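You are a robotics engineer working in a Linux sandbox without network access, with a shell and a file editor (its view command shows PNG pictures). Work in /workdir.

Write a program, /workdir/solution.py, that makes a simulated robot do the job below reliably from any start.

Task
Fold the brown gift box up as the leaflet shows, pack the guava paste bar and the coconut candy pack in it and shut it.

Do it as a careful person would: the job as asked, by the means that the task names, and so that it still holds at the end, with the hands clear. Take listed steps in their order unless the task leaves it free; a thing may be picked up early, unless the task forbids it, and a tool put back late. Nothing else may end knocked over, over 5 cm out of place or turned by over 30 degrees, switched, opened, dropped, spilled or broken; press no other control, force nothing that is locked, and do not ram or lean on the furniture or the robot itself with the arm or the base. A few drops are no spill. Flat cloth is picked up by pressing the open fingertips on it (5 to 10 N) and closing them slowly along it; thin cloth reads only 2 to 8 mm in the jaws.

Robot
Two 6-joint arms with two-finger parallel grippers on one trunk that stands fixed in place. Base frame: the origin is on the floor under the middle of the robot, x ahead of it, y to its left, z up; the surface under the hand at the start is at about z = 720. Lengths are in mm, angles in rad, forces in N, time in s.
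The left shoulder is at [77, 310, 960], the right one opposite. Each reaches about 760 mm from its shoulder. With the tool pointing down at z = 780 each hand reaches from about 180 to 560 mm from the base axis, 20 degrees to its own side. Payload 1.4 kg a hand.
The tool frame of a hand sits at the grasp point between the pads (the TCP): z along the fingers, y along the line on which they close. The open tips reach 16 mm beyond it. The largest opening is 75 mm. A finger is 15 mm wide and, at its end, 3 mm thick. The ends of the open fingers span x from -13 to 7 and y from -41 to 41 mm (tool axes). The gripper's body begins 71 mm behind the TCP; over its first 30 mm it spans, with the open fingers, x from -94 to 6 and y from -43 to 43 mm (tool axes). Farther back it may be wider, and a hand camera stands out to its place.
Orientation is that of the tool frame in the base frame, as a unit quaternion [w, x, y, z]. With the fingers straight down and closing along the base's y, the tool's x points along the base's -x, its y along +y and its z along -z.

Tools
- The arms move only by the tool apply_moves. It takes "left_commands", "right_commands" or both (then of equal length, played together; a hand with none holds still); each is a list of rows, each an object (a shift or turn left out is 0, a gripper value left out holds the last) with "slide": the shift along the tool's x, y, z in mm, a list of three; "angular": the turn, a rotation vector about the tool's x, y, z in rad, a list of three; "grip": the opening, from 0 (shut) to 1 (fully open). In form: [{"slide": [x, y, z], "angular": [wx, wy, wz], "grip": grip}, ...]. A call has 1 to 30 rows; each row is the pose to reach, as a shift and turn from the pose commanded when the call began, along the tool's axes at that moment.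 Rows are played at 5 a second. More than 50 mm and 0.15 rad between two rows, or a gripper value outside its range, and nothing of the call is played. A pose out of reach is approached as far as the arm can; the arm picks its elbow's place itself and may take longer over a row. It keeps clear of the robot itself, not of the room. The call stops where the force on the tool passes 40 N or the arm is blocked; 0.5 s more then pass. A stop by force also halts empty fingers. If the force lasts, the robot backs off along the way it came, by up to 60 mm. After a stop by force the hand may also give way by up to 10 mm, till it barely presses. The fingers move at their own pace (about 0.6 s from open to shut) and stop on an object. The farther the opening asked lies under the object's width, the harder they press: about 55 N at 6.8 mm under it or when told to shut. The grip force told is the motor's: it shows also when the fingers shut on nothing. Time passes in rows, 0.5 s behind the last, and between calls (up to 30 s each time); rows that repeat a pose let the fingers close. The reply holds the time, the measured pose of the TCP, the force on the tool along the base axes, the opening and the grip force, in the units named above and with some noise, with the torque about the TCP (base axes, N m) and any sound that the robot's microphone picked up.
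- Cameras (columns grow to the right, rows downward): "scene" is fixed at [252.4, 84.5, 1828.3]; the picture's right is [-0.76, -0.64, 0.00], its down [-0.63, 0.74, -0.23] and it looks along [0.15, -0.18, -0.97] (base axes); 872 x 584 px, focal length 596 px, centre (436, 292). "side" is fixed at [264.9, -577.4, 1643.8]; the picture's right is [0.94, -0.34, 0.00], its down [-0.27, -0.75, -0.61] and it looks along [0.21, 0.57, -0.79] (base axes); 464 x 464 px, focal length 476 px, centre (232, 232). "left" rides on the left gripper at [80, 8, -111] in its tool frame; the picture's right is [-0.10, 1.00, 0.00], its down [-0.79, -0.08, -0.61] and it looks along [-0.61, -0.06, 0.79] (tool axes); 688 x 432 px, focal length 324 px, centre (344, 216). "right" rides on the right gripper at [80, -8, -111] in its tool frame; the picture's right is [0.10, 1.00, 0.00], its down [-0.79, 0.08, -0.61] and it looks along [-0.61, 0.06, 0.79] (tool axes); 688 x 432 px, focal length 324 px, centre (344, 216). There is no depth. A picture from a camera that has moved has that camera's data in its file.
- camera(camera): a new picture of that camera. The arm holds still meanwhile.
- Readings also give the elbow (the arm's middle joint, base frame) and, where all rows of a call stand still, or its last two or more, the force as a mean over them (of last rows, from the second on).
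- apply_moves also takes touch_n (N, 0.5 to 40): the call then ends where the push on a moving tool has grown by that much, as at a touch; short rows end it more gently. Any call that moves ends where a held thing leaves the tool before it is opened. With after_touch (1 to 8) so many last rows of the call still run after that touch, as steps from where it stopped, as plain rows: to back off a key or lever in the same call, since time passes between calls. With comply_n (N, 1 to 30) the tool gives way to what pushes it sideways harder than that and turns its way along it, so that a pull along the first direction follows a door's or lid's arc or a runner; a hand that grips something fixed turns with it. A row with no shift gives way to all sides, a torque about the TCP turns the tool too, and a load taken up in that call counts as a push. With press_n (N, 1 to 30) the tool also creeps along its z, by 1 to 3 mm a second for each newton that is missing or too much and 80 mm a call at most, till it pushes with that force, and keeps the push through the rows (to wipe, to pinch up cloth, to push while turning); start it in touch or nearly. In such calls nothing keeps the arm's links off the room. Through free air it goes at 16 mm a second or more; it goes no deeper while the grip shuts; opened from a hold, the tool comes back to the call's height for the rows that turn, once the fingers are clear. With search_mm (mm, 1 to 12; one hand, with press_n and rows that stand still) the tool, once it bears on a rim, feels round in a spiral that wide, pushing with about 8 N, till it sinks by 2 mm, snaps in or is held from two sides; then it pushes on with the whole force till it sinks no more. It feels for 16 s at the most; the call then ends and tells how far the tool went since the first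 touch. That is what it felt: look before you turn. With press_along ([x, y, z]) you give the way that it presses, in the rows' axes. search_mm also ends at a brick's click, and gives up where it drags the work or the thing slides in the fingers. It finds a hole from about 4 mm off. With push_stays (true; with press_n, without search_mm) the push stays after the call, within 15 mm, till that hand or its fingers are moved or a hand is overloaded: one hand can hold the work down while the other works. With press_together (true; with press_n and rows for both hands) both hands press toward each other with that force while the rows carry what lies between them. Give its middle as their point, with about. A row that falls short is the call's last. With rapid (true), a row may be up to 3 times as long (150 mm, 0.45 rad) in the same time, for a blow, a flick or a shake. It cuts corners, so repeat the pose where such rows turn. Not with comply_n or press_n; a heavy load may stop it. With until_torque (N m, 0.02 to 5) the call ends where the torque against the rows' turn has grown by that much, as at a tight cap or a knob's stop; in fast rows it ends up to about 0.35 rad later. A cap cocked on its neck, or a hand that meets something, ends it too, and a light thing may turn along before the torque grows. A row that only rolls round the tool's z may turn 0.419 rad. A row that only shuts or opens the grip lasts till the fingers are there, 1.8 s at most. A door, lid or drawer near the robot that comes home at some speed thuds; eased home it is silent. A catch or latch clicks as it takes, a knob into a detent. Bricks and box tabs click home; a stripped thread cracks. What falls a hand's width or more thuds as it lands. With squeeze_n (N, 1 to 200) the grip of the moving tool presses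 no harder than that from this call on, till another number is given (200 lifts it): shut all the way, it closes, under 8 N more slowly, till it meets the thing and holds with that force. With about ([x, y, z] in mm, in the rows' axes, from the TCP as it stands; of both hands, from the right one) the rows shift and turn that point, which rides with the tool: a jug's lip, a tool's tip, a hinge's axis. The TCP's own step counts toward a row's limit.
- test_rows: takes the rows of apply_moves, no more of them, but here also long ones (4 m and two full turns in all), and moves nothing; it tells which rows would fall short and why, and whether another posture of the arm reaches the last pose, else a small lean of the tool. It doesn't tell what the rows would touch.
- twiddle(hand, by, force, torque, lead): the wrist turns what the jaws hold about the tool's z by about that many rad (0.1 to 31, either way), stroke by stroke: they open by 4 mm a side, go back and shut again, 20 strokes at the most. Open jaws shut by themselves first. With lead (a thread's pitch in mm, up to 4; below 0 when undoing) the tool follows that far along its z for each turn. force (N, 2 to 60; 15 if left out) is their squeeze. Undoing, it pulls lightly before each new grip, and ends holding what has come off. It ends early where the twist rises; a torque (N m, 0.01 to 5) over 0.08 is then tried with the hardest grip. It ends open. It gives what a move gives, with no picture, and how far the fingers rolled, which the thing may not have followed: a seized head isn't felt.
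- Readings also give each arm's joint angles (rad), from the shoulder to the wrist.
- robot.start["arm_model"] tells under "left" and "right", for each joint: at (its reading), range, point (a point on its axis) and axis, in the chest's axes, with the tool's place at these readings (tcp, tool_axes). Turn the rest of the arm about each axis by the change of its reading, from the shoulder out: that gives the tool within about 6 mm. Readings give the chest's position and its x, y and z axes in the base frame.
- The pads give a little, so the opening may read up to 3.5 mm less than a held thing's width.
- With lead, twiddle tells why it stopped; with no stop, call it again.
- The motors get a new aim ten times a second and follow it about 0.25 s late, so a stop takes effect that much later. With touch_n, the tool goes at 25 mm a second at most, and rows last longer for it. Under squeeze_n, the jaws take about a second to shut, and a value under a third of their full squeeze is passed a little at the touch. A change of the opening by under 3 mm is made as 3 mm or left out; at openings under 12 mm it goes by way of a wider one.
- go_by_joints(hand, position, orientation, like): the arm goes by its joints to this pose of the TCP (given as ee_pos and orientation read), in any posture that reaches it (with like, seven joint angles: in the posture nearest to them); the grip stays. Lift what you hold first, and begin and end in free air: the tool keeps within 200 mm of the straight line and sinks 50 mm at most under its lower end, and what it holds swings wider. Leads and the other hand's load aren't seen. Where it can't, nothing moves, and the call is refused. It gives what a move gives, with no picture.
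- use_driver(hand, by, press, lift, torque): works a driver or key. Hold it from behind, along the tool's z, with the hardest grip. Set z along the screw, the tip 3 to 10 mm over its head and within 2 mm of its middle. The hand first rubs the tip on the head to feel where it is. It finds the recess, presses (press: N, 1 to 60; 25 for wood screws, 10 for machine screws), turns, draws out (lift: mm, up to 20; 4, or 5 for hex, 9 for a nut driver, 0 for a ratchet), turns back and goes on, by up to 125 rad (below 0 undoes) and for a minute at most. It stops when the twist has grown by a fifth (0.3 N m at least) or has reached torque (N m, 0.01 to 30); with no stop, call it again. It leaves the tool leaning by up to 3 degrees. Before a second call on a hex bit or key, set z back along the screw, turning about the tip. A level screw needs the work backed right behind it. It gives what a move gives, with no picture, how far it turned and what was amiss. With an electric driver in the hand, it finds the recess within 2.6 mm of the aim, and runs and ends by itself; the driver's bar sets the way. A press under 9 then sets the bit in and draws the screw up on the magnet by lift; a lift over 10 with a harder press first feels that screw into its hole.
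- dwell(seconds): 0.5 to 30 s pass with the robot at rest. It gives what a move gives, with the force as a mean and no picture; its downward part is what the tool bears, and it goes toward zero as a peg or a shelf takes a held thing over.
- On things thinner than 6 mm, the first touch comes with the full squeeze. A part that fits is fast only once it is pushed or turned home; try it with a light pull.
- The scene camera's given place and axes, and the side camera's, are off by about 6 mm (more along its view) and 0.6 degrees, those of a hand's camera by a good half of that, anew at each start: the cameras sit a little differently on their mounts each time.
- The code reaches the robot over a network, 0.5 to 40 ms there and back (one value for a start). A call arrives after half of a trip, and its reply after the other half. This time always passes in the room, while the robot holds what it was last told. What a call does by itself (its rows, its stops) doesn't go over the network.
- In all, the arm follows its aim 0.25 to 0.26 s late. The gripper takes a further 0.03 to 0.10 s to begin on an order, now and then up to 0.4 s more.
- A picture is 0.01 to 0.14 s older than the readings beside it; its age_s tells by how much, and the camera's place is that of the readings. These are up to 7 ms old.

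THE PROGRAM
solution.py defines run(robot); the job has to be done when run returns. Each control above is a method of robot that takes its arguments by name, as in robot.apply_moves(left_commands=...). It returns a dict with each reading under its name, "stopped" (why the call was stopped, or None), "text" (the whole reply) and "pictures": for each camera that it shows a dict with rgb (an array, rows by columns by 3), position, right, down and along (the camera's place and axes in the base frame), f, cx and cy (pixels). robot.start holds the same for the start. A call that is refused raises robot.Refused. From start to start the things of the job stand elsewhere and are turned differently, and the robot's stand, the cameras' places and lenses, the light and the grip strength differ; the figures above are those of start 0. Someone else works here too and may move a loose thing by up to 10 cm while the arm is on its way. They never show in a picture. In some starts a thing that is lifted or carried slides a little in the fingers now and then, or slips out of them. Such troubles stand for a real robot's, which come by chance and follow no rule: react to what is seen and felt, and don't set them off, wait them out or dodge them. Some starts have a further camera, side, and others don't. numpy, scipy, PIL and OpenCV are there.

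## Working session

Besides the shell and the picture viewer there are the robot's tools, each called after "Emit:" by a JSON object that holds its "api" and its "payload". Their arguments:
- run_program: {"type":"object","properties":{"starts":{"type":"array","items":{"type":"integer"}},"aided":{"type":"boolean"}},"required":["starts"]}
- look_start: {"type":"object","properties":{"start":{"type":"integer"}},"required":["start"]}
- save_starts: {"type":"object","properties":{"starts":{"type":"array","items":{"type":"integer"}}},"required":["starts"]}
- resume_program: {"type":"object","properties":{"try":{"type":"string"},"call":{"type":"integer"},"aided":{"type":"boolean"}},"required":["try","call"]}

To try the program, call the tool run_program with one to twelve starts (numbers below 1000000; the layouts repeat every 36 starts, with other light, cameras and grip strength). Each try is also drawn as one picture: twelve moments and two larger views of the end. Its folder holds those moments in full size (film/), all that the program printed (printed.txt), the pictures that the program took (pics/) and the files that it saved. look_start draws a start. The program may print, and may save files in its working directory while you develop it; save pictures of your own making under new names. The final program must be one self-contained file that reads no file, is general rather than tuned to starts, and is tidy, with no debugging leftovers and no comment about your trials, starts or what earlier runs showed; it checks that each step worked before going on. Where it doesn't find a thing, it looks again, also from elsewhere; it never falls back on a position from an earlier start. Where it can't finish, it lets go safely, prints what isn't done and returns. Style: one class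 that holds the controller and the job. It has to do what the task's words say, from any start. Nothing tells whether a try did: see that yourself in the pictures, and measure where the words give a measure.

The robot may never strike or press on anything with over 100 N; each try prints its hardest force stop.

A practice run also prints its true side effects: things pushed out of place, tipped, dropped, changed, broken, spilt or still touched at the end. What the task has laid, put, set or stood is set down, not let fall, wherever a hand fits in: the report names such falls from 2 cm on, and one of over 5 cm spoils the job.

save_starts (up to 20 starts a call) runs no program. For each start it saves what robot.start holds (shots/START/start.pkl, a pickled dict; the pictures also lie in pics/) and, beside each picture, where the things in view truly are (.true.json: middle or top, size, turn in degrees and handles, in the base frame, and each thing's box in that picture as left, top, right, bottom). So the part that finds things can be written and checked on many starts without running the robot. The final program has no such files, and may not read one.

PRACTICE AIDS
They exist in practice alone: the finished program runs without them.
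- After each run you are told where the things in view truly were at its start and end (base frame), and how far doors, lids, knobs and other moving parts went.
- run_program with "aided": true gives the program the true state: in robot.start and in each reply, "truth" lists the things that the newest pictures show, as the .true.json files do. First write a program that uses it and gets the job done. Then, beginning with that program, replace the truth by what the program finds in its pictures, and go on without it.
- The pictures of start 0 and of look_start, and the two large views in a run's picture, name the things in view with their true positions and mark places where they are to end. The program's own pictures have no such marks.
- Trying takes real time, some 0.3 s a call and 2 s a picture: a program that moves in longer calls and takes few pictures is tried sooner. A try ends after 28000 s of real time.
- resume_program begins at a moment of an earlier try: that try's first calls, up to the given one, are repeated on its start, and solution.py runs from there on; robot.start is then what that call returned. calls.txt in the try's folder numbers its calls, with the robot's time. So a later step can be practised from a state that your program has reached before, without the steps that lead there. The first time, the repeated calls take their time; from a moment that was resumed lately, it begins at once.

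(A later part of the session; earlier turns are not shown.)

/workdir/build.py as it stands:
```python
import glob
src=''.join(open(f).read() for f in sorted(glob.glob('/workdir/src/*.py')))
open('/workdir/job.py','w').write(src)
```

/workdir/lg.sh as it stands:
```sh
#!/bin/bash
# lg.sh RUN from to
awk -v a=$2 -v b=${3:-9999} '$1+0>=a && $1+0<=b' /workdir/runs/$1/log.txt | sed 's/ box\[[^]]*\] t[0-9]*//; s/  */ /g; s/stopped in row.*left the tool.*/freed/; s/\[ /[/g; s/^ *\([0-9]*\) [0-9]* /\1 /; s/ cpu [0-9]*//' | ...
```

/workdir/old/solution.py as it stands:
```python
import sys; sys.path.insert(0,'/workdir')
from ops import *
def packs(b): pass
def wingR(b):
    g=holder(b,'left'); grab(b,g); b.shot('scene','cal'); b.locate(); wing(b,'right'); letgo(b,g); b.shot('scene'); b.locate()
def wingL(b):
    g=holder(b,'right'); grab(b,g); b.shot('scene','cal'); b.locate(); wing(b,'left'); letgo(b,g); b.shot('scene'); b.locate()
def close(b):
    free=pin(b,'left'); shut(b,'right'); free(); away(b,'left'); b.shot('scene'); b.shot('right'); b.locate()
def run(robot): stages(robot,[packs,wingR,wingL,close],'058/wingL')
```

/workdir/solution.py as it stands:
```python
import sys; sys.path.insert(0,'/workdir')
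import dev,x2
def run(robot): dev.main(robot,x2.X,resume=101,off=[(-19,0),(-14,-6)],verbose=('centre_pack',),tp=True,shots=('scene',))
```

```bash
cd /workdir && ls runs | tail -3 && W=200 ./lg.sh 103_start165 436 560 | head -70
```

```text
101_start165
102_start165
103_start165
441 obs pack/lay_in [427.4 3.9 -89.9] l[0.7 -1.5 1. ] err[-4.1 -1.1 0.1] Router=90 Rstrip=95(-7) Rinner=85(+7) Louter=90 Lbe=89 Linner=85(+7) Lstrip=95(-7) Rbe=89 lid=-27 tuck=59
441 off g [-17.1 0.6] [-18. 0.5 13. ]
441 off g [-17.1 0.6] [-18. 0.5 13. ]
441 off g [-17.1 0.6] [-18. 0.5 13. ]
441 ## centre the guava paste bar
441 off g [-17.1 0.6] [-18. 0.5 13. ]
444 . centre_pack l[-19.3 -0.8 83.7] lag[4.3 3.6 2.3] w61.8 g[-18. 0.6 13. ]t0 c[412.4 82.8 9. ]t0 front=89 Router=90 Rstrip=95 Rinner=85 Louter=90 Lbe=89 back=89 Linner=85 Lstrip=95 lid=-27 tuck=59
446 . centre_pack l[-20. -0.7 51.5] lag[5.8 3.8 4.9] w61.8 g[-18. 0.6 13. ]t0 c[412.4 82.8 9. ]t0 Rbe=89
448 . centre_pack l[-15.5 3.9 25.1] lag[2.5 -0.7 -1.9] w61.8 g[-18. 0.6 13. ]t0 c[412.4 82.8 9. ]t0 lid=-31
450 . centre_pack l[-15.1 4.2 14.5] lag[-0.6 -4.4 -4.9] w61.8 g[-18. 1.4 15. ]t2 c[412.7 80.8 9. ]t0 lid=-32
452 . centre_pack l[-15.9 3.1 12.6] lag[0.1 -3.5 -3. ] w47.3 g[-18. 2.6 15. ]t3 c[412.3 81.8 9. ]t0 
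454 . lower_pack l[-17.7 0.4 13.8] lag[0.5 -2.4 4.1] w47.3 g[-19. 0.6 16. ]t3 c[412.3 81.8 9. ]t0 
456 . lower_pack l[-24.1 -8.6 45.5] lag[7. 7.1 12.3] w47.3 g[-24.2 -10.2 48. ]t6 c[414.8 82.8 9. ]t0 lid=-27
458 . lower_pack l[-3.1 0.9 57.6] lag[5.8 4.5 6.3] w47.3 g[-3.2 0.8 60. ]t3 c[414.8 82.8 9. ]t0 
460 . lower_pack l[-4.2 -1.7 51.7] lag[6.1 5.7 7.6] w47.3 g[-5.2 -2.2 54. ]t4 c[414.8 82.8 9. ]t0 
462 . lower_pack l[-1.8 4.1 22.1] lag[4.2 0.9 1.1] w47.3 g[-2.3 3.5 25. ]t2 c[414.4 84.2 9. ]t0 
464 . lower_pack l[-1.7 3.2 13.3] lag[2.4 -1.8 -2.7] w47.3 g[-2. 1.5 16. ]t2 c[413.5 88.8 9. ]t0 lid=-30
466 . lower_pack l[-1.6 3.1 11.5] lag[1.1 -3.6 -5.5] w47.3 g[-1.8 1.5 15. ]t2 c[413.8 88.8 9. ]t0 lid=-33
468 . put l[-1.8 3.6 11.5] lag[1.1 -4.3 -5.5] w56.2 g[-1.8 1.5 15. ]t2 c[413.8 88.8 9. ]t0 
470 . put l[-6.7 -5.5 78.5] lag[5.9 4.6 9.4] w56.2 g[-1.5 -0.8 13. ]t0 c[414.6 85.8 9. ]t0 lid=-27 tuck=62
473 obs centre_pack/lay_in [430.3 7.3 -91. ] l[1.1 -1.9 1. ] err[-4.7 -1.2 -0. ] Router=90 Rstrip=95(-7) Rinner=85(+7) Louter=90 Lbe=89 Linner=85(+7) Lstrip=95(-7) Rbe=89 lid=-27 tuck=58
473 off g [-2.1 -0.8] [-1.5 -1. 13. ]
473 ## pack the coconut candy pack
475 pack cocon right 0.75 [510.4 -407.8 -0. ] err[-5.6 -0.8 -0. ]
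478 pack cocon right 0.63 [510.6 -405.7 0.1] err[-5.4 1.3 0.1]
485 obs pack [430.4 7.3 -90.8] r[2.7 -0.3 -0.2] err[-4.2 -1. -0.4] front=89 Lfe=89 Router=90 Rstrip=95(-7) Rinner=85(+7) back=89 Lstrip=95(-7) Rbe=89 lid=-27 tuck=58(-3)
497 obs pack/lay_in [430.4 7.2 -90.9] r[-3.3 -0.8 2.1] err[-4.6 -1.3 0.1] Router=90 Rstrip=95(-7) Rinner=85(+7) Louter=90 Lbe=89 Linner=85(+7) Lstrip=95(-7) Rbe=89 lid=-27 tuck=58
497 off c [-13.8 -4.9] [-13.4 -5.2 32. ]
497 off c [-13.8 -4.9] [-13.4 -5.2 32. ]
497 off c [-13.8 -4.9] [-13.4 -5.2 32. ]
497 ## centre the coconut candy pack
497 off c [-13.8 -4.9] [-13.4 -5.2 32. ]
500 . centre_pack l[-14.8 -6.1 84.3] lag[3.2 3. 1.6] w64.0 g[-1.5 -0.8 13. ]t0 c[-13.4 -4.9 32. ]t0 tuck=58
502 . centre_pack l[-15.7 -6.4 54. ] lag[4.1 3.5 2. ] w64.0 g[-1.5 -0.8 13. ]t0 c[-13.4 -4.9 32. ]t0 
504 . centre_pack l[-15.8 -6.8 38.3] lag[4.8 4.1 3. ] w64.0 g[-1.5 -0.8 13. ]t0 c[-13.4 -4.9 32. ]t0 
506 . centre_pack l[-13.8 -3.1 32.4] lag[3.2 0.9 0.6] w64.0 g[-1.5 -0.8 13. ]t0 c[-13.4 -4.9 32. ]t0 
508 . centre_pack l[-13.4 -3. 30.9] lag[2.6 0.6 2.1] w49.8 g[-1.5 -0.8 13. ]t0 c[-13.5 -1.9 32. ]t0 
510 . lower_pack l[-16.9 -9.1 34.6] lag[4.7 4.3 6.8] w49.8 g[-1.5 -0.8 13. ]t0 c[-18.4 -8. 35. ]t2 
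512 . lower_pack l[-17.1 -8.7 48.7] lag[6.3 6.4 11.1] w49.8 g[-1.5 -0.8 13. ]t0 c[-18.4 -7. 49. ]t2 
514 . lower_pack l[-3.8 0.8 56.7] lag[6. 4.3 6.2] w49.8 g[-1.5 -0.8 13. ]t0 c[-6.5 3.2 58. ]t1 
516 . lower_pack l[-3.3 0.3 54.7] lag[5.4 3.5 4.5] w49.8 g[-1.5 -0.8 13. ]t0 c[-5.5 2.2 56. ]t1 
518 . lower_pack l[-3.6 -1.1 36.7] lag[5.3 4.4 4.3] w49.8 g[-1.5 -0.8 13. ]t0 c[-5.5 1.2 38. ]t1 
520 . lower_pack l[-2.6 1.7 32. ] lag[4.2 2.2 0.9] w49.8 g[-1.5 -0.8 13. ]t0 c[-3.5 3.2 33. ]t0 
522 . lower_pack l[-2.2 1.4 31. ] lag[2.9 0.9 -2.5] w49.8 g[-1.5 -0.8 13. ]t0 c[-4.5 3.2 32. ]t0 lid=-28
524 . put l[-2. 1. 30.3] lag[2.6 1.1 -1.9] w58.7 g[-1.5 -0.8 13. ]t0 c[-4.5 3.2 32. ]t0 
526 . put l[-4.1 -1.9 81.2] lag[4.5 3.7 9.2] w58.7 g[-1.5 -0.8 13. ]t0 c[-4.5 1.2 32. ]t0 lid=-27 tuck=62
529 obs centre_pack/lay_in [430.4 7.3 -91. ] l[1. -1.9 0.9] err[-4.6 -1.2 0. ] Router=90 Rstrip=95(-7) Rinner=85(+7) Louter=90 Lbe=89 Linner=85(+7) Lstrip=95(-7) Rbe=89 lid=-26 tuck=57
529 off c [-4.8 1.7] [-4.5 1.9 32. ]
529 ## fold the right wing panel
532 obs hold_box/grip_wall/look_again [430.5 6.6 -90.9] l[0.6 0.1 1.2] err[-4.2 -2.1 -0.1] front=89 Rfe=89 Rstrip=95(-7) Rinner=85(+7) Louter=90 Lbe=89 back=89 Linner=85(+7) Lstrip=95(-7) lid=-26 tuck
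539 obs fold_wing/hold_box [429.2 7.1 -90.3] r[-2.3 -1.3 1.9] err[-4. -1.9 -0.3] front=90 Rfe=90 Router=90 Rstrip=95(-7) Rinner=85(+7) Louter=90 Lbe=89 back=89 Linner=85(+7) Lstrip=95(-7) lid=-26
542 obs fold_wing/look_again [428.7 7. -90.1] r[1.7 -1.4 2.8] err[-4.8 -2. -0.3] front=90 Rfe=90 Rstrip=95(-7) Rinner=85(+7) Louter=90 back=89 Linner=85(+7) Lstrip=95(-7) Rbe=89 lid=-26
```

```bash
cd /workdir && cat src/c_vision.py
```

```text
    # ---- Vision. A thing is a dict with its shape, its pose on the table and its creases' angles.

    def frames(self, thing):
        """The pose of each panel, as a map from the flat blank's coordinates."""
        shape, poses = thing['shape'], {}
        for name, (parent, point, (x, y), _) in shape['panels'].items():
            if parent is None:
                poses[name] = thing['pose'] @ frame(np.eye(3), (0, 0, shape['half']))
            else:
                rotation = turn(np.radians(thing['angles'][name]) * np.array([y, -x, 0]))
                poses[name] = poses[parent] @ frame(rotation, (*point, 0), (*point, 0))
        return np.array(list(poses.values()))

    @staticmethod
    def inside(shape, local):
        """How far points (panel, point, xy) lie outside their panels' outlines."""
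        planes = shape['planes']
        return (local[..., :2] @ planes[:, :, :2].transpose(0, 2, 1) + planes[:, None, :, 2]).max(-1)

    def distance(self, thing, points):
        poses = self.frames(thing)
        local = (points - poses[:, None, :3, 3]) @ poses[:, :3, :3]
        beside = np.maximum(self.inside(thing['shape'], local), 0)
        return np.hypot(beside, np.maximum(np.abs(local[..., 2]) - thing['shape']['half'], 0)).min(0)

    def view(self, camera):
        """Takes a picture and prepares it for fitting."""
        return self.prepare(camera, self.take(self.robot.camera(camera=camera))['pictures'][camera])

    def prepare(self, camera, picture):
        rgb = cv2.GaussianBlur(picture['rgb'].astype(np.float32), (0, 0), 0.9)
        scale = cv2.blur(rgb.mean(-1), (7, 7))[..., None] + 15
        given = frame(axes(picture['along'], np.array(picture['down'], float)), picture['position'])
        pose = self.camera_pose(camera, self.pose.get(camera, given))
        balls = np.vstack([self.balls(hand, self.q[hand], self.opening(hand)) for hand in HANDS])
        balls = balls[norm(balls[:, :3] - pose[:3, 3]) > balls[:, 3] + 30]
        view = dict(camera=camera, pose=pose, given=given, f=picture['f'], log=np.log(rgb + 8), balls=balls,
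                    centre=np.array([picture['cx'], picture['cy']]) - 0.5, clear=np.ones(rgb.shape[:2], np.uint8),
                    slopes=[np.gradient(rgb, axis=axis) / scale for axis in (1, 0)])
        depths = (balls[:, :3] - pose[:3, 3]) @ pose[:3, 2]
        for pixel, radius, depth in zip(project(view, balls[:, :3]), balls[:, 3], depths):
            if depth > 20:
                size = int((1.15 * radius + 1) * view['f'] / depth)
                cv2.circle(view['clear'], pixel.astype(int).tolist(), size, 0, -1)
        x, y = self.background(view)
        view['evidence'] = self.evidence(view, (view['clear'] > 0) & (np.abs(x - 500) < 130) & (np.abs(y) < 520))
        view['silhouette'] = view['evidence']['box']
        if self.table:
            # The leaflet and the room have card-like colours too, so the card counts only against the table.
            (low, high), foot = self.table['sides'], self.table['leaflet'][0]
            trusted = (x < foot - 8) & (y > low) & (y < high)
            view['silhouette'] = np.where(trusted, view['silhouette'], np.minimum(view['silhouette'], 0))
        return view

    @staticmethod
    def background(view):
        """Where each pixel's ray meets the table's plane."""
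        pose, pixels = view['pose'], np.dstack(np.indices(view['clear'].shape)[::-1])
        rays = ((pixels - view['centre']) / view['f']) @ pose[:3, :2].T + pose[:3, 2]
        return (pose[k, 3] + rays[..., k] * (pose[2, 3] - TABLE) / np.maximum(-rays[..., 2], 1e-3) for k in (0, 1))

    def evidence(self, view, tabletop):
        """How much each pixel looks like the table, the card or a pack.

        The table's own blue, among the pixels of `tabletop`, tells the camera's colour cast.
        """
        log, camera = view['log'], view['camera']
        tints = np.dstack([log[..., 0] - log[..., 2], log[..., 1] - (log[..., 0] + log[..., 2]) / 2])
        seen = tints[tabletop & (np.abs(tints[..., 1] - TABLE_TINT[1]) < 0.09)]
        if camera not in self.cast and len(seen) > 3000:
            bluest = seen[seen[:, 0] < np.percentile(seen[:, 0], 7) + 0.2]
            self.cast[camera] = np.clip(np.median(bluest, 0) - TABLE_TINT, -0.25, 0.2)
        warm, green = np.moveaxis(tints - self.cast.get(camera, 0), -1, 0).astype(np.float32)
        light = log.mean(-1)
        level = np.median(light[warm < np.percentile(warm, 20)])
        plain = ramp(np.abs(green - 0.03), 0.17, 0.09)
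        table = ramp(warm, 0.0, -0.13) * plain
        card = ramp(warm, 0.2, 0.4) * plain
        red, teal = ramp(green, -0.07, -0.15), ramp(green, 0.09, 0.15) * ramp(warm, 0.25, 0.1)
        white = ramp(light - level, 0.2, 0.4) * ramp(np.abs(warm - 0.08), 0.28, 0.18)
        evidence = {'box': card - np.maximum.reduce([table, red, teal, 0.5 * white]), 'table': table}
        for name, own, other in zip(PACKS, (red, teal), (teal, red)):
            evidence[name] = np.maximum(own, 0.6 * white) - np.maximum.reduce([table, other, card])
        return evidence

    def camera_pose(self, camera, pose):
        """The true pose of a camera, from its hand's pose or from the pose that is given for it."""
        if camera in HANDS:
            return pose @ twist(self.error[camera][12:], TIP) @ self.mount[camera]
        return pose @ twist(self.error.get(camera, np.zeros(6)), np.zeros(3))

    @staticmethod
    def hidden(view, points):
        """Whether an arm, or a wall of the box that the view looks into, hides each point."""
        eye = view['pose'][:3, 3]
        centres, radii = view['balls'][:, :3] - eye, view['balls'][:, 3]
        along = unit(points - eye) @ centres.T
        miss = (centres ** 2).sum(1) - along ** 2
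        between = (along > 0) & (along < norm(points - eye)[:, None] + radii)
        hidden = ((miss < (1.15 * radii + 1) ** 2) & between).any(1)
        if 'into' in view:
            passing = eye + (points - eye) * (TABLE + RIM - eye[2]) / (points - eye)[:, 2:]
            hidden |= (np.abs(at(inv(view['into']), passing)[:, :2]) > np.subtract(MOUTH, 4)).any(1)
        return hidden

    def edges(self, view, thing):
        """The points of the thing's edges that the camera should see, and their normals in the picture."""
        shape, poses, eye = thing['shape'], self.frames(thing), view['pose'][:3, 3]
        owner = shape['owner']
        rotations = poses[owner, :3, :3]
        points = np.einsum('nij,nj->ni', rotations, shape['points']) + poses[owner, :3, 3]
        outward, face = np.einsum('nij,nj->ni', rotations, shape['normals']), rotations[:, :, 2]
        across = unit(cross(cross(face, outward), points - eye))
        across *= np.sign((across * outward).sum(1))[:, None]
        points += shape['half'] * np.sign((across * face).sum(1))[:, None] * face
        pixels = project(view, points)
        depth = (points - eye) @ view['pose'][:3, 2]
        keep = (depth > 40) & (np.abs(pixels - view['centre']) < view['centre'] - 5).all(1)
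        keep[keep] = ~self.hidden(view, points[keep])
        owner, points, across, face, pixels, depth = (v[keep] for v in (owner, points, across, face, pixels, depth))
        origin = ((eye - poses[:, None, :3, 3]) @ poses[:, :3, :3])

        def first_hit(offset):
            rays = points + across * (offset * depth / view['f'] + 0.5)[:, None] - eye
            local = rays @ poses[:, :3, :3]
            reach = -origin[..., 2] / (local[..., 2] + 1e-9)
            hit = (reach > 0) & (self.inside(shape, origin + reach[..., None] * local) <= 0)
            hit[owner, np.arange(len(owner))] = False
            gap = np.where(hit, (reach - 1) * norm(rays), np.inf)
            return gap.min(0), gap.argmin(0)

        (near, behind), (far, _) = first_hit(2), first_hit(6)
        free = np.isinf(near) & np.isinf(far)
        parallel = np.abs((face * poses[behind, :3, 2]).sum(1)) > 0.85
        inner = np.isfinite(near) & (near > -6) & ~(parallel & (near < 10))
        keep = (free | inner) & (first_hit(-1)[0] > -8)
        normals = unit(across @ view['pose'][:3, :2])
        return dict(owner=owner[keep], points=points[keep], pixels=pixels[keep], normals=normals[keep],
                    free=free[keep])

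    @staticmethod
    def contrast(view, name, edges, offsets):
        """How much each edge point, shifted by each offset along its normal, looks like an edge."""
        normal = edges['normals'][:, None]
        spots = edges['pixels'][:, None] + offsets[:, None] * normal
        gx, gy = (sample(slope, spots) for slope in view['slopes'])
        nx, ny = normal[..., :1], normal[..., 1:]
        strength = norm(gx * nx + gy * ny) - 0.7 * norm(gx * ny - gy * nx)
        within, beyond = (sample(view['evidence'][name], spots + s * normal) for s in (-2.5, 2.5))
        fits = np.where(edges['free'][:, None], (within - beyond) / 1.2, np.minimum(within, beyond) + 0.4)
        return np.maximum(strength, 0) * np.clip(fits, 0, 1)

    def fit(self, views, name, thing, spread, ranges, shift=(0, 0), slack=None):
        """Moves the thing, its creases and the cameras till its edges lie on those in the pictures.

        spread: how far each crease's angle may be off; shift: the same for the thing's place (mm,
        degrees); slack: the same for each view's camera. Returns the thing, and for each view the
        camera's pose, the pictures' weight on that pose and the number of edge points found.
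        """
        shape = thing['shape']
        slack = slack or [(1e-3, 1e-3)] * len(views)
        creases = [shape['names'].index(crease) for crease in spread]
        sigma = np.r_[shift[0], shift[0], np.radians([shift[1], *spread.values()]),
                      np.repeat(np.array(slack) * (1, np.pi / 180), 3)] + 1e-6
        first, x = 3 + len(spread), np.zeros(len(sigma))
        pivot = thing['pose'][:3, 3]

        def state():
            angles = {crease: thing['angles'][crease] + d for crease, d in zip(spread, np.degrees(x[3:]))}
            pose = twist(np.r_[x[:2], 0, 0, 0, x[2]], pivot) @ thing['pose']
            cameras = [twist(step, at(view['pose'], FOCUS)) @ view['pose']
                       for step, view in zip(x[first:].reshape(-1, 6), views)]
            return {**thing, 'pose': pose, 'angles': {**thing['angles'], **angles}}, cameras

        for reach in ranges:
            now, cameras = state()
            poses, rows, misses, weights, counts = self.frames(now), [], [], [], []
            for i, (view, camera) in enumerate(zip(views, cameras)):
                view = {**view, 'pose': camera}
                edges = self.edges(view, now)
                counts.append(0)
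                if len(edges['free']) < 5:
                    continue
                offsets = np.arange(-reach - 1.5, reach + 1.6, 0.5)
                strength = self.contrast(view, name, edges, offsets)
                best = (strength * (1 - 0.6 * (offsets / (reach + 2)) ** 2)).argmax(1)
                peak = strength[np.arange(len(best)), best]
                share = np.maximum(strength - 0.6 * peak[:, None], 0) * (np.abs(offsets - offsets[best, None]) < 2.1)
                weight = np.clip((peak - 0.02) / 0.05, 0, 1) * np.where(edges['free'], 1, 0.3 * (reach < 7))
                local = at(inv(camera), edges['points'])
                normal = edges['normals']
                pull = np.c_[normal, -(normal * local[:, :2]).sum(1) / local[:, 2]] @ camera[:3, :3].T
                pull *= view['f'] / local[:, 2:]
                row = np.zeros((len(pull), len(x)))
                row[:, :2], row[:, 2] = pull[:, :2], cross(edges['points'] - pivot, pull)[:, 2]
                for column, k in enumerate(creases, 3):
                    _, point, (dx, dy), _ = shape['panels'][shape['names'][k]]
                    moment = cross(edges['points'] - at(poses[k], (*point, 0)), pull)
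                    row[:, column] = moment @ poses[k, :3, :3] @ (dy, -dx, 0) * shape['moves'][edges['owner'], k]
                centre = at(camera, FOCUS)
                row[:, first + 6 * i:first + 6 * i + 6] = -np.c_[pull, cross(edges['points'] - centre, pull)]
                rows.append(row)
                misses.append(share @ offsets / (share.sum(1) + 1e-9))
                weights.append(weight)
                counts[-1] = int((weight * (np.abs(misses[-1]) < 1.5)).sum())
            if not rows:
                normal_matrix = np.zeros((len(x), len(x)))
                break
            jacobian, miss, weight = np.vstack(rows), np.concatenate(misses), np.concatenate(weights)
            step = np.zeros(len(x))
            for _ in range(6):
                robust = weight / (1 + ((miss - jacobian @ step) / (0.5 + reach / 5)) ** 2) / (2 + reach)
                normal_matrix = jacobian.T @ (robust[:, None] * jacobian)
                step = np.linalg.solve(normal_matrix + np.diag(sigma ** -2.0),
                                       jacobian.T @ (robust * miss) - x / sigma ** 2)
            x += step
        now, cameras = state()
        blocks = [normal_matrix[k:k + 6, k:k + 6] for k in range(first, len(x), 6)]
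        return now, list(zip(cameras, blocks, counts))

    def agreement(self, views, box):
        """How well the box's silhouette and edges agree with the pictures."""
        outlines = [at(pose, np.c_[outline, np.zeros(len(outline))])
                    for pose, (*_, outline) in zip(self.frames(box), BOX['panels'].values())]
        total = 0
        for view in views:
            mask = np.zeros_like(view['clear'])
            for outline in outlines:
                cv2.fillPoly(mask, [np.round(4 * project(view, outline)).astype(np.int32)], 1, shift=2)
            pixel = norm(box['pose'][:3, 3] - view['pose'][:3, 3]) / view['f']
            total += view['silhouette'][mask & view['clear'] > 0].sum() * pixel ** 2 / 30
            edges = self.edges(view, box)
            if len(edges['free']):
                strength = self.contrast(view, 'box', edges, np.arange(-1.5, 1.6, 0.75)).max(1)
                total += (np.clip((strength - 0.03) / 0.08, 0, 1) - np.where(edges['free'], 0.5, 0.3)).sum()
        return total

    def sweep(self, views, box, creases):
        """Tries each crease over its range, and changes it where the pictures clearly speak for that."""
        best = self.agreement(views, box)
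        for _ in range(3):
            before = box
            for crease in creases:
                low, high = CREASE_RANGES[crease.split()[-1]]
                high = high if crease in self.begun else 13
                trials = [{**box, 'angles': {**box['angles'], crease: angle}} for angle in np.arange(low, high, 4.0)]
                scores = [self.agreement(views, trial) for trial in trials]
                if max(scores) > best + 7:
                    box, best = trials[np.argmax(scores)], max(scores)
            if box is before:
                break
        return box

    def plan_view(self, view, name, height=0.0):
        """A layer of evidence as seen on a level plane, on the table's map; 0 where an arm hides it."""
        points = np.dstack([MAP, np.full(MAP.shape[:2], TABLE + height)])
        layer = sample(view['evidence'][name] * view['clear'], project(view, points))
        layer[(points - view['pose'][:3, 3]) @ view['pose'][:3, 2] < 30] = 0
        return layer

    def search(self, view, name, thing, yaws, allowed=None):
        """Looks for the thing all over the table; returns its best pose and how well that matches."""
        height = 2 * thing['shape']['half']
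        layer, eye = self.plan_view(view, name, height), view['pose'][:3, 3]
        if allowed is not None:
            layer = np.where(allowed, layer, np.minimum(layer, 0))
        size = 76 if name == 'box' else 22
        layer = cv2.copyMakeBorder(layer.astype(np.float32), *[size] * 4, cv2.BORDER_CONSTANT, value=0)
        x, y, _ = place_of(thing['pose'])
        best = -1.0, thing['pose']
        for yaw in yaws:
            mask = np.zeros((2 * size + 1,) * 2, np.uint8)
            poses = self.frames({**thing, 'pose': on_table(x, y, yaw)})
            for pose, (*_, outline) in zip(poses, thing['shape']['panels'].values()):
                rays = at(pose, np.c_[outline, np.full(len(outline), thing['shape']['half'])]) - eye
                shadow = (eye + rays * (TABLE + height - eye[2]) / rays[:, 2:])[:, :2] - (x, y)
                cv2.fillPoly(mask, [np.round((shadow[:, ::-1] / CELL + size) * 4).astype(np.int32)], 1, shift=2)
            rim = cv2.dilate(mask, np.ones((9, 9), np.uint8)) - mask
            template = (mask - 0.6 * rim).astype(np.float32)
            score = cv2.matchTemplate(layer, template / np.abs(template).sum(), cv2.TM_CCORR)
            spot = np.unravel_index(score.argmax(), score.shape)
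            if score[spot] > best[0]:
                best = score[spot], on_table(*MAP[spot], yaw)
        return best[1], best[0]

    def survey(self, view):
        """Finds the table's edges and the foot of the leaflet."""
        x, y = MAP[..., 0], MAP[..., 1]
        plane = np.dstack([MAP, np.full(x.shape, TABLE)])
        bright = sample(view['log'].mean(-1), project(view, plane))
        blue = (self.plan_view(view, 'table') > 0.6) & (x > PLATE_FRONT - 10)
        bright -= np.median(bright[blue])
        blue = opened(blue & (bright > -0.5), 4)
        front = x[np.argmax(blue[:, np.abs(y[0]) < 450].mean(1) > 0.15), 0]
        sideways = y[0, blue[(x[:, 0] > front) & (x[:, 0] < front + 300)].mean(0) > 0.15]
        points = plane.reshape(-1, 3)
        covered = np.zeros(blue.size, bool)
        for thing in self.things.values():
            near = norm(points - thing['pose'][:3, 3]) < 300
            covered[near] |= self.distance(thing, points[near]) < 14
        covered = covered.reshape(blue.shape) | (sample(view['clear'], project(view, plane)) == 0)
        rest = ~blue & ~covered & (bright > -0.4) & (x > front + 380) & (x < front + 560) & (np.abs(y) < 400)
        count, labels, stats, _ = cv2.connectedComponentsWithStats(opened(rest, 5).astype(np.uint8))
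        # While the leaflet is not seen, the hands stay over the part of the table that is seen to be free.
        free = (blue | covered)[:, np.abs(y[0]) < 250].mean(1) > 0.9
        leaflet = x[np.argmax(~free & (x[:, 0] > front + 380)), 0], -400, 400
        if count > 1 and stats[1:, 4].max() > 150:
            cells = MAP[labels == 1 + stats[1:, 4].argmax()]
            foot = np.percentile(cells[:, 0], 0.5)
            low = cells[cells[:, 0] < foot + 90, 1]
            leaflet = foot, min(low.min(), low.max() - 440), max(low.max(), low.min() + 440)
        sideways = [*sideways, *(self.table['sides'] if self.table else ())]
        self.table = dict(front=front, sides=(min(sideways), max(sideways)), leaflet=leaflet)
```

```bash
cd /workdir && cat src/d_sight.py
```

```text
    # ---- Calibration: the flat blank is the target that ties the cameras and both arms together.

    def find_fingertips(self, hand, views):
        """Corrects the hand camera's mount by where it sees the open fingers."""
        points, tangents = [], []
        for side in (1, -1):
            corners = FINGER_OUTLINE * (1, side, 1) + (0, side * self.opening(hand) / 2, 0)
            for a, b, count in zip(corners, corners[1:], (14, 6, 8, 8)):
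                points += list(a + np.linspace(0.15, 0.85, count)[:, None] * (b - a))
                tangents += [unit(b - a)] * count
        view = {**views[0], 'pose': self.mount[hand]}
        gx, gy = (np.mean([v['slopes'][axis] for v in views], 0) for axis in (0, 1))

        def score(shifts):
            shifted = np.array(points) + np.atleast_2d(shifts)[:, None]
            pixels = project(view, shifted)
            along = unit(project(view, shifted + tangents) - pixels)
            slope = sample(gx, pixels) * along[..., 1:] - sample(gy, pixels) * along[..., :1]
            return np.sqrt(norm(slope) + 1e-3).mean(-1)

        across = np.arange(-9, 9.1, 0.6)
        shifts = np.stack(np.meshgrid(across, across, np.arange(-9, 9.1, 1.5)), -1).reshape(-1, 3)
        shifts = shifts @ self.mount[hand][:3, :3].T
        rough = shifts[score(shifts).argmax()]
        simplex = rough + 0.6 * np.eye(4, 3)
        self.mount[hand][:3, 3] -= minimize(lambda shift: -score(shift)[0], rough, method='Nelder-Mead',
                                            options=dict(initial_simplex=simplex, xatol=0.02)).x

    def sighting(self, view):
        """The camera's pose relative to the flat blank, with its weight; None if too little is seen."""
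        box, camera = self.box, view['camera']
        yaws = place_of(box['pose'])[2] + np.arange(-9, 10, 3)
        near = norm(MAP - box['pose'][:2, 3]) < 380
        guess = box['pose'] @ inv(self.search(view, 'box', box, yaws, near)[0]) @ view['pose']
        if camera in HANDS:
            trials = [self.fit([{**view, 'pose': pose}], 'box', box, {}, (30, 20, 12, 8, 5, 3, 3), slack=[(25, 6)])
                      for pose in (view['pose'], guess)]
            noise = np.repeat((1.0, 0.005), 3)
        else:
            trials = [self.fit([view], 'box', box, {}, (5, 3, 3), slack=[(10, 0.8)])]
            noise = np.repeat((0.3, 0.0002), 3)
        pose, weight, count = max((trial[1][0] for trial in trials), key=lambda found: found[2])
        if count < max(50, 0.6 * self.edges({**view, 'pose': pose}, box)['free'].sum()):
            return None
        spread = np.linalg.inv(weight + 1e-6 * np.eye(6)) + np.diag(noise ** 2)
        joints = self.q[camera] - self.error[camera][:6] if camera in HANDS else None
        return dict(camera=camera, joints=joints, given=view['given'], seen=inv(box['pose']) @ pose,
                    weight=np.linalg.cholesky(np.linalg.inv(spread)).T)

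    def adjust(self):
        """Fits the errors of the arms and the cameras to all sightings."""
        sigma = np.r_[ERROR_SPREAD, ERROR_SPREAD, 7, 7, 7, np.radians([0.6] * 3)]

        def misses(x):
            errors = x[:len(sigma)] * sigma
            self.error = dict(left=errors[:18], right=errors[18:36], scene=errors[36:])
            parts = [x[:len(sigma)]]
            for (place, sightings), shift in zip(self.sightings, x[len(sigma):].reshape(-1, 3)):
                blank = on_table(*place + shift)
                for sighting in sightings:
                    camera, seen = sighting['camera'], blank @ sighting['seen']
                    pose = sighting['given']
                    if camera in HANDS:
                        pose = self.chain(camera, sighting['joints'] + self.error[camera][:6])[0]
                    pose = self.camera_pose(camera, pose)
                    miss = sighting['weight'] @ np.r_[at(pose, FOCUS) - at(seen, FOCUS),
                                                      turn_of(pose[:3, :3] @ seen[:3, :3].T)]
                    parts.append(miss / (1 + miss @ miss / 30) ** 0.25)
            return np.concatenate(parts)

        x = least_squares(misses, np.zeros(len(sigma) + 3 * len(self.sightings)), method='lm', ftol=1e-4).x
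        misses(x)
        self.box['pose'] = on_table(*self.sightings[-1][0] + x[-3:])
        self.calibrated = {hand: self.error[hand].copy() for hand in HANDS}
        self.update_poses()

    def viewpoint(self, hand, azimuth, tilt, roll, height):
        """A pose with this lean from which the hand's camera sees the blank, or None."""
        s = SIGN[hand]
        rotation = lean(s * azimuth, tilt, s * roll)
        camera = frame(rotation, (0, 0, height), TIP) @ self.mount[hand]
        ahead = camera[:2, 3] + camera[:2, 2] * min(camera[2, 3] / max(-camera[2, 2], 0.01), 330)
        ideal = at(self.box['pose'], (0, 30, 0))[:2] - ahead
        for share in np.arange(0, 0.9, 0.1):
            pose = frame(rotation, (*ideal + share * ((400, -s * 150) - ideal), TABLE + height), TIP)
            q, margin = self.posture(hand, pose)
            if margin > 0.08 and self.clearance(hand, q, OPEN) > 25:
                return pose
        return None

    def calibrate(self, leans):
        """Looks at the flat blank from several poses of each hand."""
        self.observe()
        place, sightings = place_of(self.box['pose']), []
        for hand in HANDS:
            views = []
            for entry in leans:
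                pose = self.viewpoint(hand, *entry)
                if pose is not None:
                    self.travel(hand, pose, OPEN)
                    self.wait(0.5)
                    views.append(self.view(hand))
                    sightings.append(self.sighting(views[-1]))
            if views and not self.sightings:
                self.find_fingertips(hand, views)
            self.withdraw(hand, wide=True)
        before = self.box['pose']
        scene = self.observe()[0]
        moved = np.abs(place_of(inv(before) @ self.box['pose'])).max() > 2.5
        sightings = [sighting for sighting in sightings + [self.sighting(scene)] if sighting]
        cameras = [sighting['camera'] for sighting in sightings]
        if moved or 'scene' not in cameras or min(map(cameras.count, HANDS)) < 3:
            raise Setback('the blank moved or was not seen well')
        self.sightings.append((place, sightings))
        self.adjust()

    # ---- Keeping track of the things.

    def observe(self, *hands, unsure=()):
        """Updates the box from new pictures, and each given arm's model for the place where it stands.

        unsure: the creases that may have changed much.
        """
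        for hand in hands:
            if hand != self.holder():
                self.error[hand] = self.calibrated[hand].copy()
        self.update_poses()
        views = [self.view(camera) for camera in ('scene', *hands)]
        self.fit_box(views, unsure)
        self.scene = views[0]
        if self.grasp:
            self.grasp['crease'] = inv(self.pose[self.holder()]) @ self.hinge('front', 0)
        return views

    def fit_box(self, views, unsure):
        box, scene = self.box, views[0]
        if not self.grasp:
            yaws = place_of(box['pose'])[2] + np.arange(-40, 41, 5)
            near = (norm(MAP - box['pose'][:2, 3]) < 420) & (MAP[..., 0] < self.table['leaflet'][0] - 8)
            (box, [(*_, support)]), (elsewhere, [(*_, rival)]) = (
                self.fit([scene], 'box', {**box, 'pose': pose}, {}, (6, 4, 3), (8, 5))
                for pose in (box['pose'], self.search(scene, 'box', box, yaws, near)[0]))
            box = elsewhere if rival > support + 8 else box
        for ranges in ((10, 6, 4, 3, 3), (6, 4, 3)):
            spread = {name: 4 for name, angle in box['angles'].items() if angle and name not in self.fixed()}
            slack = [(1e-3, 1e-3)] + [(2.5, 0.7)] * (len(views) - 1)
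            fitted, cameras = self.fit(views, 'box', box, spread, ranges, (4, 2), slack)
            seen = [{**view, 'pose': pose} for view, (pose, _, _) in zip(views, cameras)]
            box, unsure = self.sweep(seen, fitted, [name for name in unsure if name not in self.fixed()]), ()
            if box is fitted:
                break
        self.box.update(box)
        for view, (pose, _, _) in zip(views[1:], cameras[1:]):
            if view['camera'] != self.holder():
                self.correct_arm(view['camera'], pose @ inv(view['pose']))

    def measure_lid(self, views):
        """Sets the lid to the angle at which its print looks the same from both hands."""
        x, y = np.meshgrid(np.arange(-72, 72, 0.75), np.arange(3, 97, 0.75))
        face = np.dstack([x, y, np.full(x.shape, -1.5)])
        cameras = [{**view, 'pose': self.camera_pose(view['camera'], self.pose[view['camera']])} for view in views]

        def likeness(angle):
            points = at(self.hinge('lid', angle), face)
            a, b = (sample(view['log'][..., 1], project(view, points)) for view in cameras)
            a, b = (np.clip(patch - cv2.GaussianBlur(patch, (0, 0), 4), -0.1, 0.1) for patch in (a, b))
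            return cv2.matchTemplate(a, b[6:-6, 6:-6], cv2.TM_CCOEFF_NORMED).max()

        score, angle = max((likeness(angle), angle) for angle in np.arange(60, 98, 0.5))
        if score > 0.45:
            self.expect(lid=angle)

    def fixed(self):
        """The creases that a hand or a locked side wall holds at a known angle."""
        names = ['front'] * bool(self.grasp or self.latched) + ['back'] * bool(self.latched)
        return names + [f'{side} {name}' for side in self.latched for name in SIDE_CREASES]

    def correct_arm(self, hand, change):
        base = self.arm[hand]['points'][0]
        pose = change @ twist(self.error[hand][6:12], base)
        self.error[hand][6:12] = np.r_[at(pose, base) - base, turn_of(pose[:3, :3])]
        self.update_poses()

    def look_again(self, *hands):
        """A last look before a hand touches the box; a box that has been moved calls for a new approach."""
        before = self.box['pose']
        self.observe(*hands)
        if np.abs(place_of(inv(before) @ self.box['pose'])).max() > 10:
            raise Setback('the box has been moved')

    def spot_pack(self, name, view, near=None):
        """Looks for a pack in a picture; returns it and how well it matches."""
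        foot, low, high = self.table['leaflet']
        x, y = MAP[..., 0], MAP[..., 1]
        allowed = (x > self.table['front']) & (x < foot + 150 * ((y < low - 30) | (y > high + 30)))
        if near is not None:
            allowed &= norm(MAP - near) < 200
        pack = dict(shape=SHAPES[name], pose=on_table(*(near if near is not None else (450, 0)), 0), angles={})
        pack['pose'], score = self.search(view, name, pack, range(0, 180, 10), allowed)
        ranges = (12, 8, 5, 3) if view['camera'] in HANDS else (4, 3, 3)
        return self.fit([view], name, pack, {}, ranges, (8, 6))[0], score

    def find_pack(self, name):
        """Searches with the fixed cameras, with the hands out of their way, then with the hands' own cameras."""
        hands = [hand for hand in HANDS if hand != self.holder()]

        def views():
            for wide in (True, False):
                self.withdraw(*hands, wide=wide)
                yield from (self.view(camera) for camera in ('scene', 'side') if camera in self.robot.start['pictures'])
            for hand in hands:
                for x, y in itertools.product((340, 470), (170, 400)):
                    pose = frame(lean(0, 0), (x, -SIGN[hand] * y, TABLE + 170), TIP)
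                    q, margin = self.posture(hand, pose)
                    if margin > 0.05 and self.clearance(hand, q, OPEN) > 20:
                        self.travel(hand, pose, OPEN)
                        yield self.view(hand)
                self.withdraw(hand)

        found, best = None, 0.42
        for view in views():
            pack, score = self.spot_pack(name, view)
            if score > best:
                found, best = pack, score
            if best > 0.62:
                break
        self.withdraw(*hands)
        if not found:
            raise Setback(f'the {name} is not to be seen')
        self.things[name] = found

    def explore(self):
        """Finds the blank, the table, the leaflet and the packs, and calibrates the arms roughly."""
        scene = self.prepare('scene', self.robot.start['pictures']['scene'])
        for again in (False, True):
            if again:
                self.withdraw(*HANDS, wide=True)
                scene = self.view('scene')
            self.box['pose'], score = self.search(scene, 'box', self.box, range(0, 360, 6))
            self.survey(scene)
        if score < 0.45:
            raise Setback('the blank is not to be seen')
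        self.calibrate(ROUGH_LEANS)
        self.survey(self.scene)
```

```bash
cd /workdir && python - <<'EOF'
import ast,re
s=open('job.py').read(); t=ast.parse(s)
names=[n.name for n in ast.walk(t) if isinstance(n,ast.FunctionDef)]
names+=[x.id for n in t.body if isinstance(n,ast.Assign) for g in n.targets for x in ast.walk(g) if isinstance(x,ast.Name)]
print([n for n in names if len(re.findall(r'\b'+n+r'\b',s))<2])
print([n.name for n in ast.walk(t) if isinstance(n,ast.ClassDef)], len(s.split('\n')))
print(re.findall(r'.*(?:open\(|truth|pickle|import ).*',s))
EOF
python -m pyflakes job.py 2>&1 | head
```

```text
['__init__']
['Setback', 'GiftBoxJob'] 2018
['import itertools', 'import re', 'import cv2', 'import numpy as np', 'from scipy.optimize import least_squares, minimize']
python3.13: No module named pyflakes
```

```bash
cd /workdir && python build.py && cp job.py solution.py && cp job.py old/solution_104.py && rm -rf old/src_104 && cp -r src old/src_104 && python -c "import solution" && wc -l solution.py && cat ends.py
```

```text
2017 solution.py
import sys,glob,numpy as np,cv2,util
from PIL import Image
ims=[]
for d in sorted(glob.glob('runs/%03d_*'%int(sys.argv[1]))):
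    a=np.array(Image.open(d+'/film.png').convert('RGB'))[600:,640:]
    f=sorted(glob.glob(d+'/pics/*_left.png'))[-1]; im=np.array(Image.open(f).convert('RGB'))[0:230,0:260]
    f=sorted(glob.glob(d+'/pics/*_right.png'))[-1]; im=np.hstack([im,np.array(Image.open(f).convert('RGB'))[0:230,-260:]])
    im=np.ascontiguousarray(im); cv2.putText(im,d.split('_')[1],(200,220),0,.6,(255,255,0),2); ims.append(im)
util.sheet(ims,3,'a')
```

Emit:
{"api": "run_program", "payload": {"starts": [180,182,183,186,187,190,197,198,199,200,202,203]}}

```text
start 180: the program ran to its end; ended at 857 s after 567 calls; force stops 0; side effects: none; picture: runs/104_start180/film.png
truly, at the start (base frame, mm): brown gift box middle [388.0, -30.0, 721.0], turned -74.0 degrees; guava paste bar middle [537.0, 252.0, 730.0], turned 142.0 degrees; brown gift box inside top [392.0, -29.0, 723.0], turned -74.0 degrees; coconut candy pack middle [570.0, -299.0, 729.0], turned 52.0 degrees; brown gift box left inner wall middle [335.0, 151.0, 721.0], turned to -0.0 degrees (shut 90.0, open 0.0); brown gift box right inner wall middle [441.0, -211.0, 721.0], turned to -0.0 degrees (shut 90.0, open 0.0); brown gift box right front ear middle [340.0, -156.0, 721.0], turned to -0.0 degrees (shut 90.0, open 0.0); brown gift box left wall top middle [344.0, 118.0, 721.0], turned to -0.0 degrees (shut 90.0, open 0.0)
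truly, at the end (base frame, mm): brown gift box middle [423.0, 2.0, 721.0], turned -89.0 degrees; guava paste bar middle [424.0, 3.0, 733.0], turned 91.0 degrees; brown gift box inside top [427.0, 2.0, 723.0], turned -89.0 degrees; coconut candy pack middle [428.0, -3.0, 752.0], turned 92.0 degrees; brown gift box right wall top middle [426.0, -83.0, 784.0], turned to 94.6 degrees (shut 90.0, open 0.0); brown gift box left wall top middle [421.0, 87.0, 784.0], turned to 94.6 degrees (shut 90.0, open 0.0); brown gift box right front ear middle [396.0, -84.0, 752.0], turned to 89.4 degrees (shut 90.0, open 0.0); brown gift box right outer wall middle [426.0, -87.0, 753.0], turned to 89.6 degrees (shut 90.0, open 0.0); brown gift box left outer wall middle [421.0, 90.0, 753.0], turned to 89.6 degrees (shut 90.0, open 0.0); brown gift box left front ear middle [392.0, 86.0, 752.0], turned to 89.4 degrees (shut 90.0, open 0.0); brown gift box right inner wall middle [425.0, -80.0, 753.0], turned to 84.7 degrees (shut 90.0, open 0.0); brown gift box left inner wall middle [421.0, 83.0, 753.0], turned to 84.7 degrees (shut 90.0, open 0.0); brown gift box right lid wing middle [427.0, -73.0, 759.0], turned to 95.6 degrees (shut 90.0, open 0.0); brown gift box left lid wing middle [423.0, 76.0, 759.0], turned to 95.8 degrees (shut 90.0, open 0.0); brown gift box right back ear middle [454.0, -83.0, 751.0], turned to 89.5 degrees (shut 90.0, open 0.0); brown gift box left back ear middle [450.0, 87.0, 751.0], turned to 89.5 degrees (shut 90.0, open 0.0)
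truly, parts that move: brown gift box left inner wall turns from 90 (shut) to 0 (open) degrees: -0 at the start, -0 to 109.7 on the way, 84.7 at the end; brown gift box right inner wall turns from 90 (shut) to 0 (open) degrees: -0 at the start, -0 to 109.8 on the way, 84.7 at the end; brown gift box right front ear turns from 90 (shut) to 0 (open) degrees: -0 at the start, -0 to 156.6 on the way, 89.4 at the end; brown gift box left wall top turns from 90 (shut) to 0 (open) degrees: -0 at the start, -0 to 99.4 on the way, 94.6 at the end; brown gift box right wall top turns from 90 (shut) to 0 (open) degrees: -0 at the start, -0.1 to 99.4 on the way, 94.6 at the end; brown gift box right outer wall turns from 90 (shut) to 0 (open) degrees: -0 at the start, -0 to 90.4 on the way, 89.6 at the end; brown gift box front wall turns from 90 (shut) to 0 (open) degrees: 0 at the start, 0 to 91.2 on the way, 89.2 at the end; brown gift box left front ear turns from 90 (shut) to 0 (open) degrees: -0 at the start, -0 to 152.8 on the way, 89.4 at the end
The box is folded, packed and shut.

start 182: the program ran to its end; ended at 852 s after 570 calls; force stops 0; side effects: none; picture: runs/104_start182/film.png
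truly, at the start (base frame, mm): brown gift box middle [471.0, -177.0, 721.0], turned 136.0 degrees; guava paste bar middle [426.0, 210.0, 730.0], turned 43.0 degrees; brown gift box inside top [469.0, -180.0, 723.0], turned 136.0 degrees; coconut candy pack middle [481.0, -487.0, 729.0], turned -155.0 degrees; brown gift box tuck flap middle [303.0, -351.0, 721.0], turned to -0.0 degrees (shut 90.0, open 0.0); brown gift box lid middle [357.0, -295.0, 721.0], turned to -0.0 degrees (shut 90.0, open 0.0); brown gift box left lid wing middle [429.0, -365.0, 721.0], turned to 0.0 degrees (shut 90.0, open 0.0); brown gift box right lid wing middle [285.0, -226.0, 721.0], turned to 0.0 degrees (shut 90.0, open 0.0); brown gift box back wall middle [414.0, -237.0, 721.0], turned to -0.0 degrees (shut 90.0, open 0.0); brown gift box left back ear middle [492.0, -311.0, 721.0], turned to 0.0 degrees (shut 90.0, open 0.0)
truly, at the end (base frame, mm): brown gift box middle [423.0, 3.0, 722.0], turned -92.0 degrees; guava paste bar middle [425.0, 0.0, 733.0], turned -92.0 degrees; brown gift box inside top [427.0, 3.0, 723.0], turned -92.0 degrees; coconut candy pack middle [426.0, 1.0, 752.0], turned -92.0 degrees; brown gift box left wall top middle [426.0, 88.0, 784.0], turned to 94.8 degrees (shut 90.0, open 0.0); brown gift box right wall top middle [420.0, -82.0, 784.0], turned to 94.5 degrees (shut 90.0, open 0.0); brown gift box left front ear middle [397.0, 89.0, 752.0], turned to 89.4 degrees (shut 90.0, open 0.0); brown gift box left outer wall middle [426.0, 92.0, 753.0], turned to 89.6 degrees (shut 90.0, open 0.0); brown gift box right outer wall middle [420.0, -85.0, 753.0], turned to 89.6 degrees (shut 90.0, open 0.0); brown gift box right front ear middle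 [391.0, -81.0, 752.0], turned to 89.4 degrees (shut 90.0, open 0.0); brown gift box left inner wall middle [426.0, 84.0, 753.0], turned to 84.5 degrees (shut 90.0, open 0.0); brown gift box right inner wall middle [420.0, -78.0, 753.0], turned to 84.8 degrees (shut 90.0, open 0.0); brown gift box left lid wing middle [427.0, 77.0, 759.0], turned to 97.5 degrees (shut 90.0, open 0.0); brown gift box right lid wing middle [422.0, -71.0, 759.0], turned to 97.2 degrees (shut 90.0, open 0.0); brown gift box left back ear middle [454.0, 87.0, 751.0], turned to 89.5 degrees (shut 90.0, open 0.0); brown gift box lid middle [423.0, 3.0, 782.0], turned to 91.4 degrees (shut 90.0, open 0.0)
truly, parts that move: brown gift box tuck flap turns from 90 (shut) to 0 (open) degrees: -0 at the start, -0 to 115.6 on the way, 88.1 at the end; brown gift box lid turns from 90 (shut) to 0 (open) degrees: -0 at the start, -48.6 to 91.5 on the way, 91.4 at the end; brown gift box left lid wing turns from 90 (shut) to 0 (open) degrees: 0 at the start, -1.7 to 168.1 on the way, 97.5 at the end; brown gift box right lid wing turns from 90 (shut) to 0 (open) degrees: 0 at the start, -1 to 167.6 on the way, 97.2 at the end; brown gift box back wall turns from 90 (shut) to 0 (open) degrees: -0 at the start, -0 to 149.4 on the way, 91.1 at the end; brown gift box left back ear turns from 90 (shut) to 0 (open) degrees: 0 at the start, -37.9 to 144.5 on the way, 89.5 at the end; brown gift box right back ear turns from 90 (shut) to 0 (open) degrees: 0 at the start, -37.9 to 149.6 on the way, 89.5 at the end; brown gift box left outer wall turns from 90 (shut) to 0 (open) degrees: -0 at the start, -0 to 90.4 on the way, 89.6 at the end
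The box is folded, packed and shut.

start 183: the program ran to its end; ended at 926 s after 626 calls; force stops 0; side effects: none; picture: runs/104_start183/film.png
truly, at the start (base frame, mm): brown gift box middle [431.0, -105.0, 721.0], turned 98.0 degrees; guava paste bar middle [402.0, 275.0, 730.0], turned -21.0 degrees; brown gift box inside top [427.0, -105.0, 723.0], turned 98.0 degrees; coconut candy pack middle [406.0, -370.0, 729.0], turned 132.0 degrees; brown gift box left back ear middle [365.0, -223.0, 721.0], turned to 0.0 degrees (shut 90.0, open 0.0); brown gift box right lid wing middle [254.0, -29.0, 721.0], turned to 0.0 degrees (shut 90.0, open 0.0); brown gift box right back ear middle [335.0, -10.0, 721.0], turned to 0.0 degrees (shut 90.0, open 0.0); brown gift box left wall top middle [453.0, -258.0, 721.0], turned to -0.0 degrees (shut 90.0, open 0.0); brown gift box left outer wall middle [448.0, -223.0, 721.0], turned to -0.0 degrees (shut 90.0, open 0.0); brown gift box left inner wall middle [458.0, -291.0, 721.0], turned to -0.0 degrees (shut 90.0, open 0.0); brown gift box left lid wing middle [282.0, -227.0, 721.0], turned to 0.0 degrees (shut 90.0, open 0.0); brown gift box right wall top middle [409.0, 49.0, 721.0], turned to -0.0 degrees (shut 90.0, open 0.0); brown gift box right inner wall middle [404.0, 82.0, 721.0], turned to -0.0 degrees (shut 90.0, open 0.0); brown gift box right outer wall middle [414.0, 14.0, 721.0], turned to -0.0 degrees (shut 90.0, open 0.0); brown gift box back wall middle [349.0, -116.0, 721.0], turned to -0.0 degrees (shut 90.0, open 0.0); brown gift box lid middle [268.0, -128.0, 721.0], turned to -0.0 degrees (shut 90.0, open 0.0)
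truly, at the end (base frame, mm): brown gift box middle [443.0, -11.0, 721.0], turned -94.0 degrees; guava paste bar middle [443.0, -10.0, 733.0], turned -95.0 degrees; coconut candy pack middle [447.0, -19.0, 752.0], turned -94.0 degrees; brown gift box right wall top middle [437.0, -96.0, 784.0], turned to 94.6 degrees (shut 90.0, open 0.0); brown gift box right outer wall middle [437.0, -99.0, 753.0], turned to 89.6 degrees (shut 90.0, open 0.0); brown gift box left wall top middle [449.0, 74.0, 784.0], turned to 94.8 degrees (shut 90.0, open 0.0); brown gift box right inner wall middle [437.0, -92.0, 753.0], turned to 84.7 degrees (shut 90.0, open 0.0); brown gift box right lid wing middle [439.0, -84.0, 759.0], turned to 98.6 degrees (shut 90.0, open 0.0); brown gift box right back ear middle [465.0, -97.0, 751.0], turned to 89.5 degrees (shut 90.0, open 0.0); brown gift box left front ear middle [420.0, 76.0, 752.0], turned to 89.5 degrees (shut 90.0, open 0.0); brown gift box left outer wall middle [449.0, 78.0, 753.0], turned to 89.6 degrees (shut 90.0, open 0.0); brown gift box left inner wall middle [449.0, 71.0, 753.0], turned to 84.5 degrees (shut 90.0, open 0.0); brown gift box left lid wing middle [450.0, 65.0, 759.0], turned to 93.9 degrees (shut 90.0, open 0.0); brown gift box left back ear middle [477.0, 72.0, 751.0], turned to 89.5 degrees (shut 90.0, open 0.0); brown gift box lid middle [443.0, -11.0, 782.0], turned to 91.5 degrees (shut 90.0, open 0.0); brown gift box front wall middle [391.0, -7.0, 753.0], turned to 89.2 degrees (shut 90.0, open 0.0)
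truly, parts that move: brown gift box left back ear turns from 90 (shut) to 0 (open) degrees: 0 at the start, -72.5 to 142.9 on the way, 89.5 at the end; brown gift box right lid wing turns from 90 (shut) to 0 (open) degrees: 0 at the start, -0.8 to 169.7 on the way, 98.6 at the end; brown gift box right back ear turns from 90 (shut) to 0 (open) degrees: 0 at the start, -72.5 to 152.5 on the way, 89.5 at the end; brown gift box left wall top turns from 90 (shut) to 0 (open) degrees: -0 at the start, -0 to 99.5 on the way, 94.8 at the end; brown gift box left outer wall turns from 90 (shut) to 0 (open) degrees: -0 at the start, -0 to 90.4 on the way, 89.6 at the end; brown gift box left inner wall turns from 90 (shut) to 0 (open) degrees: -0 at the start, -0 to 109.3 on the way, 84.5 at the end; brown gift box left lid wing turns from 90 (shut) to 0 (open) degrees: 0 at the start, -1.4 to 166.9 on the way, 93.9 at the end; brown gift box right wall top turns from 90 (shut) to 0 (open) degrees: -0 at the start, -0 to 99.5 on the way, 94.6 at the end
Trying again to pack the coconut candy pack: the coconut candy pack is not in the fingers.
The box is folded, packed and shut.

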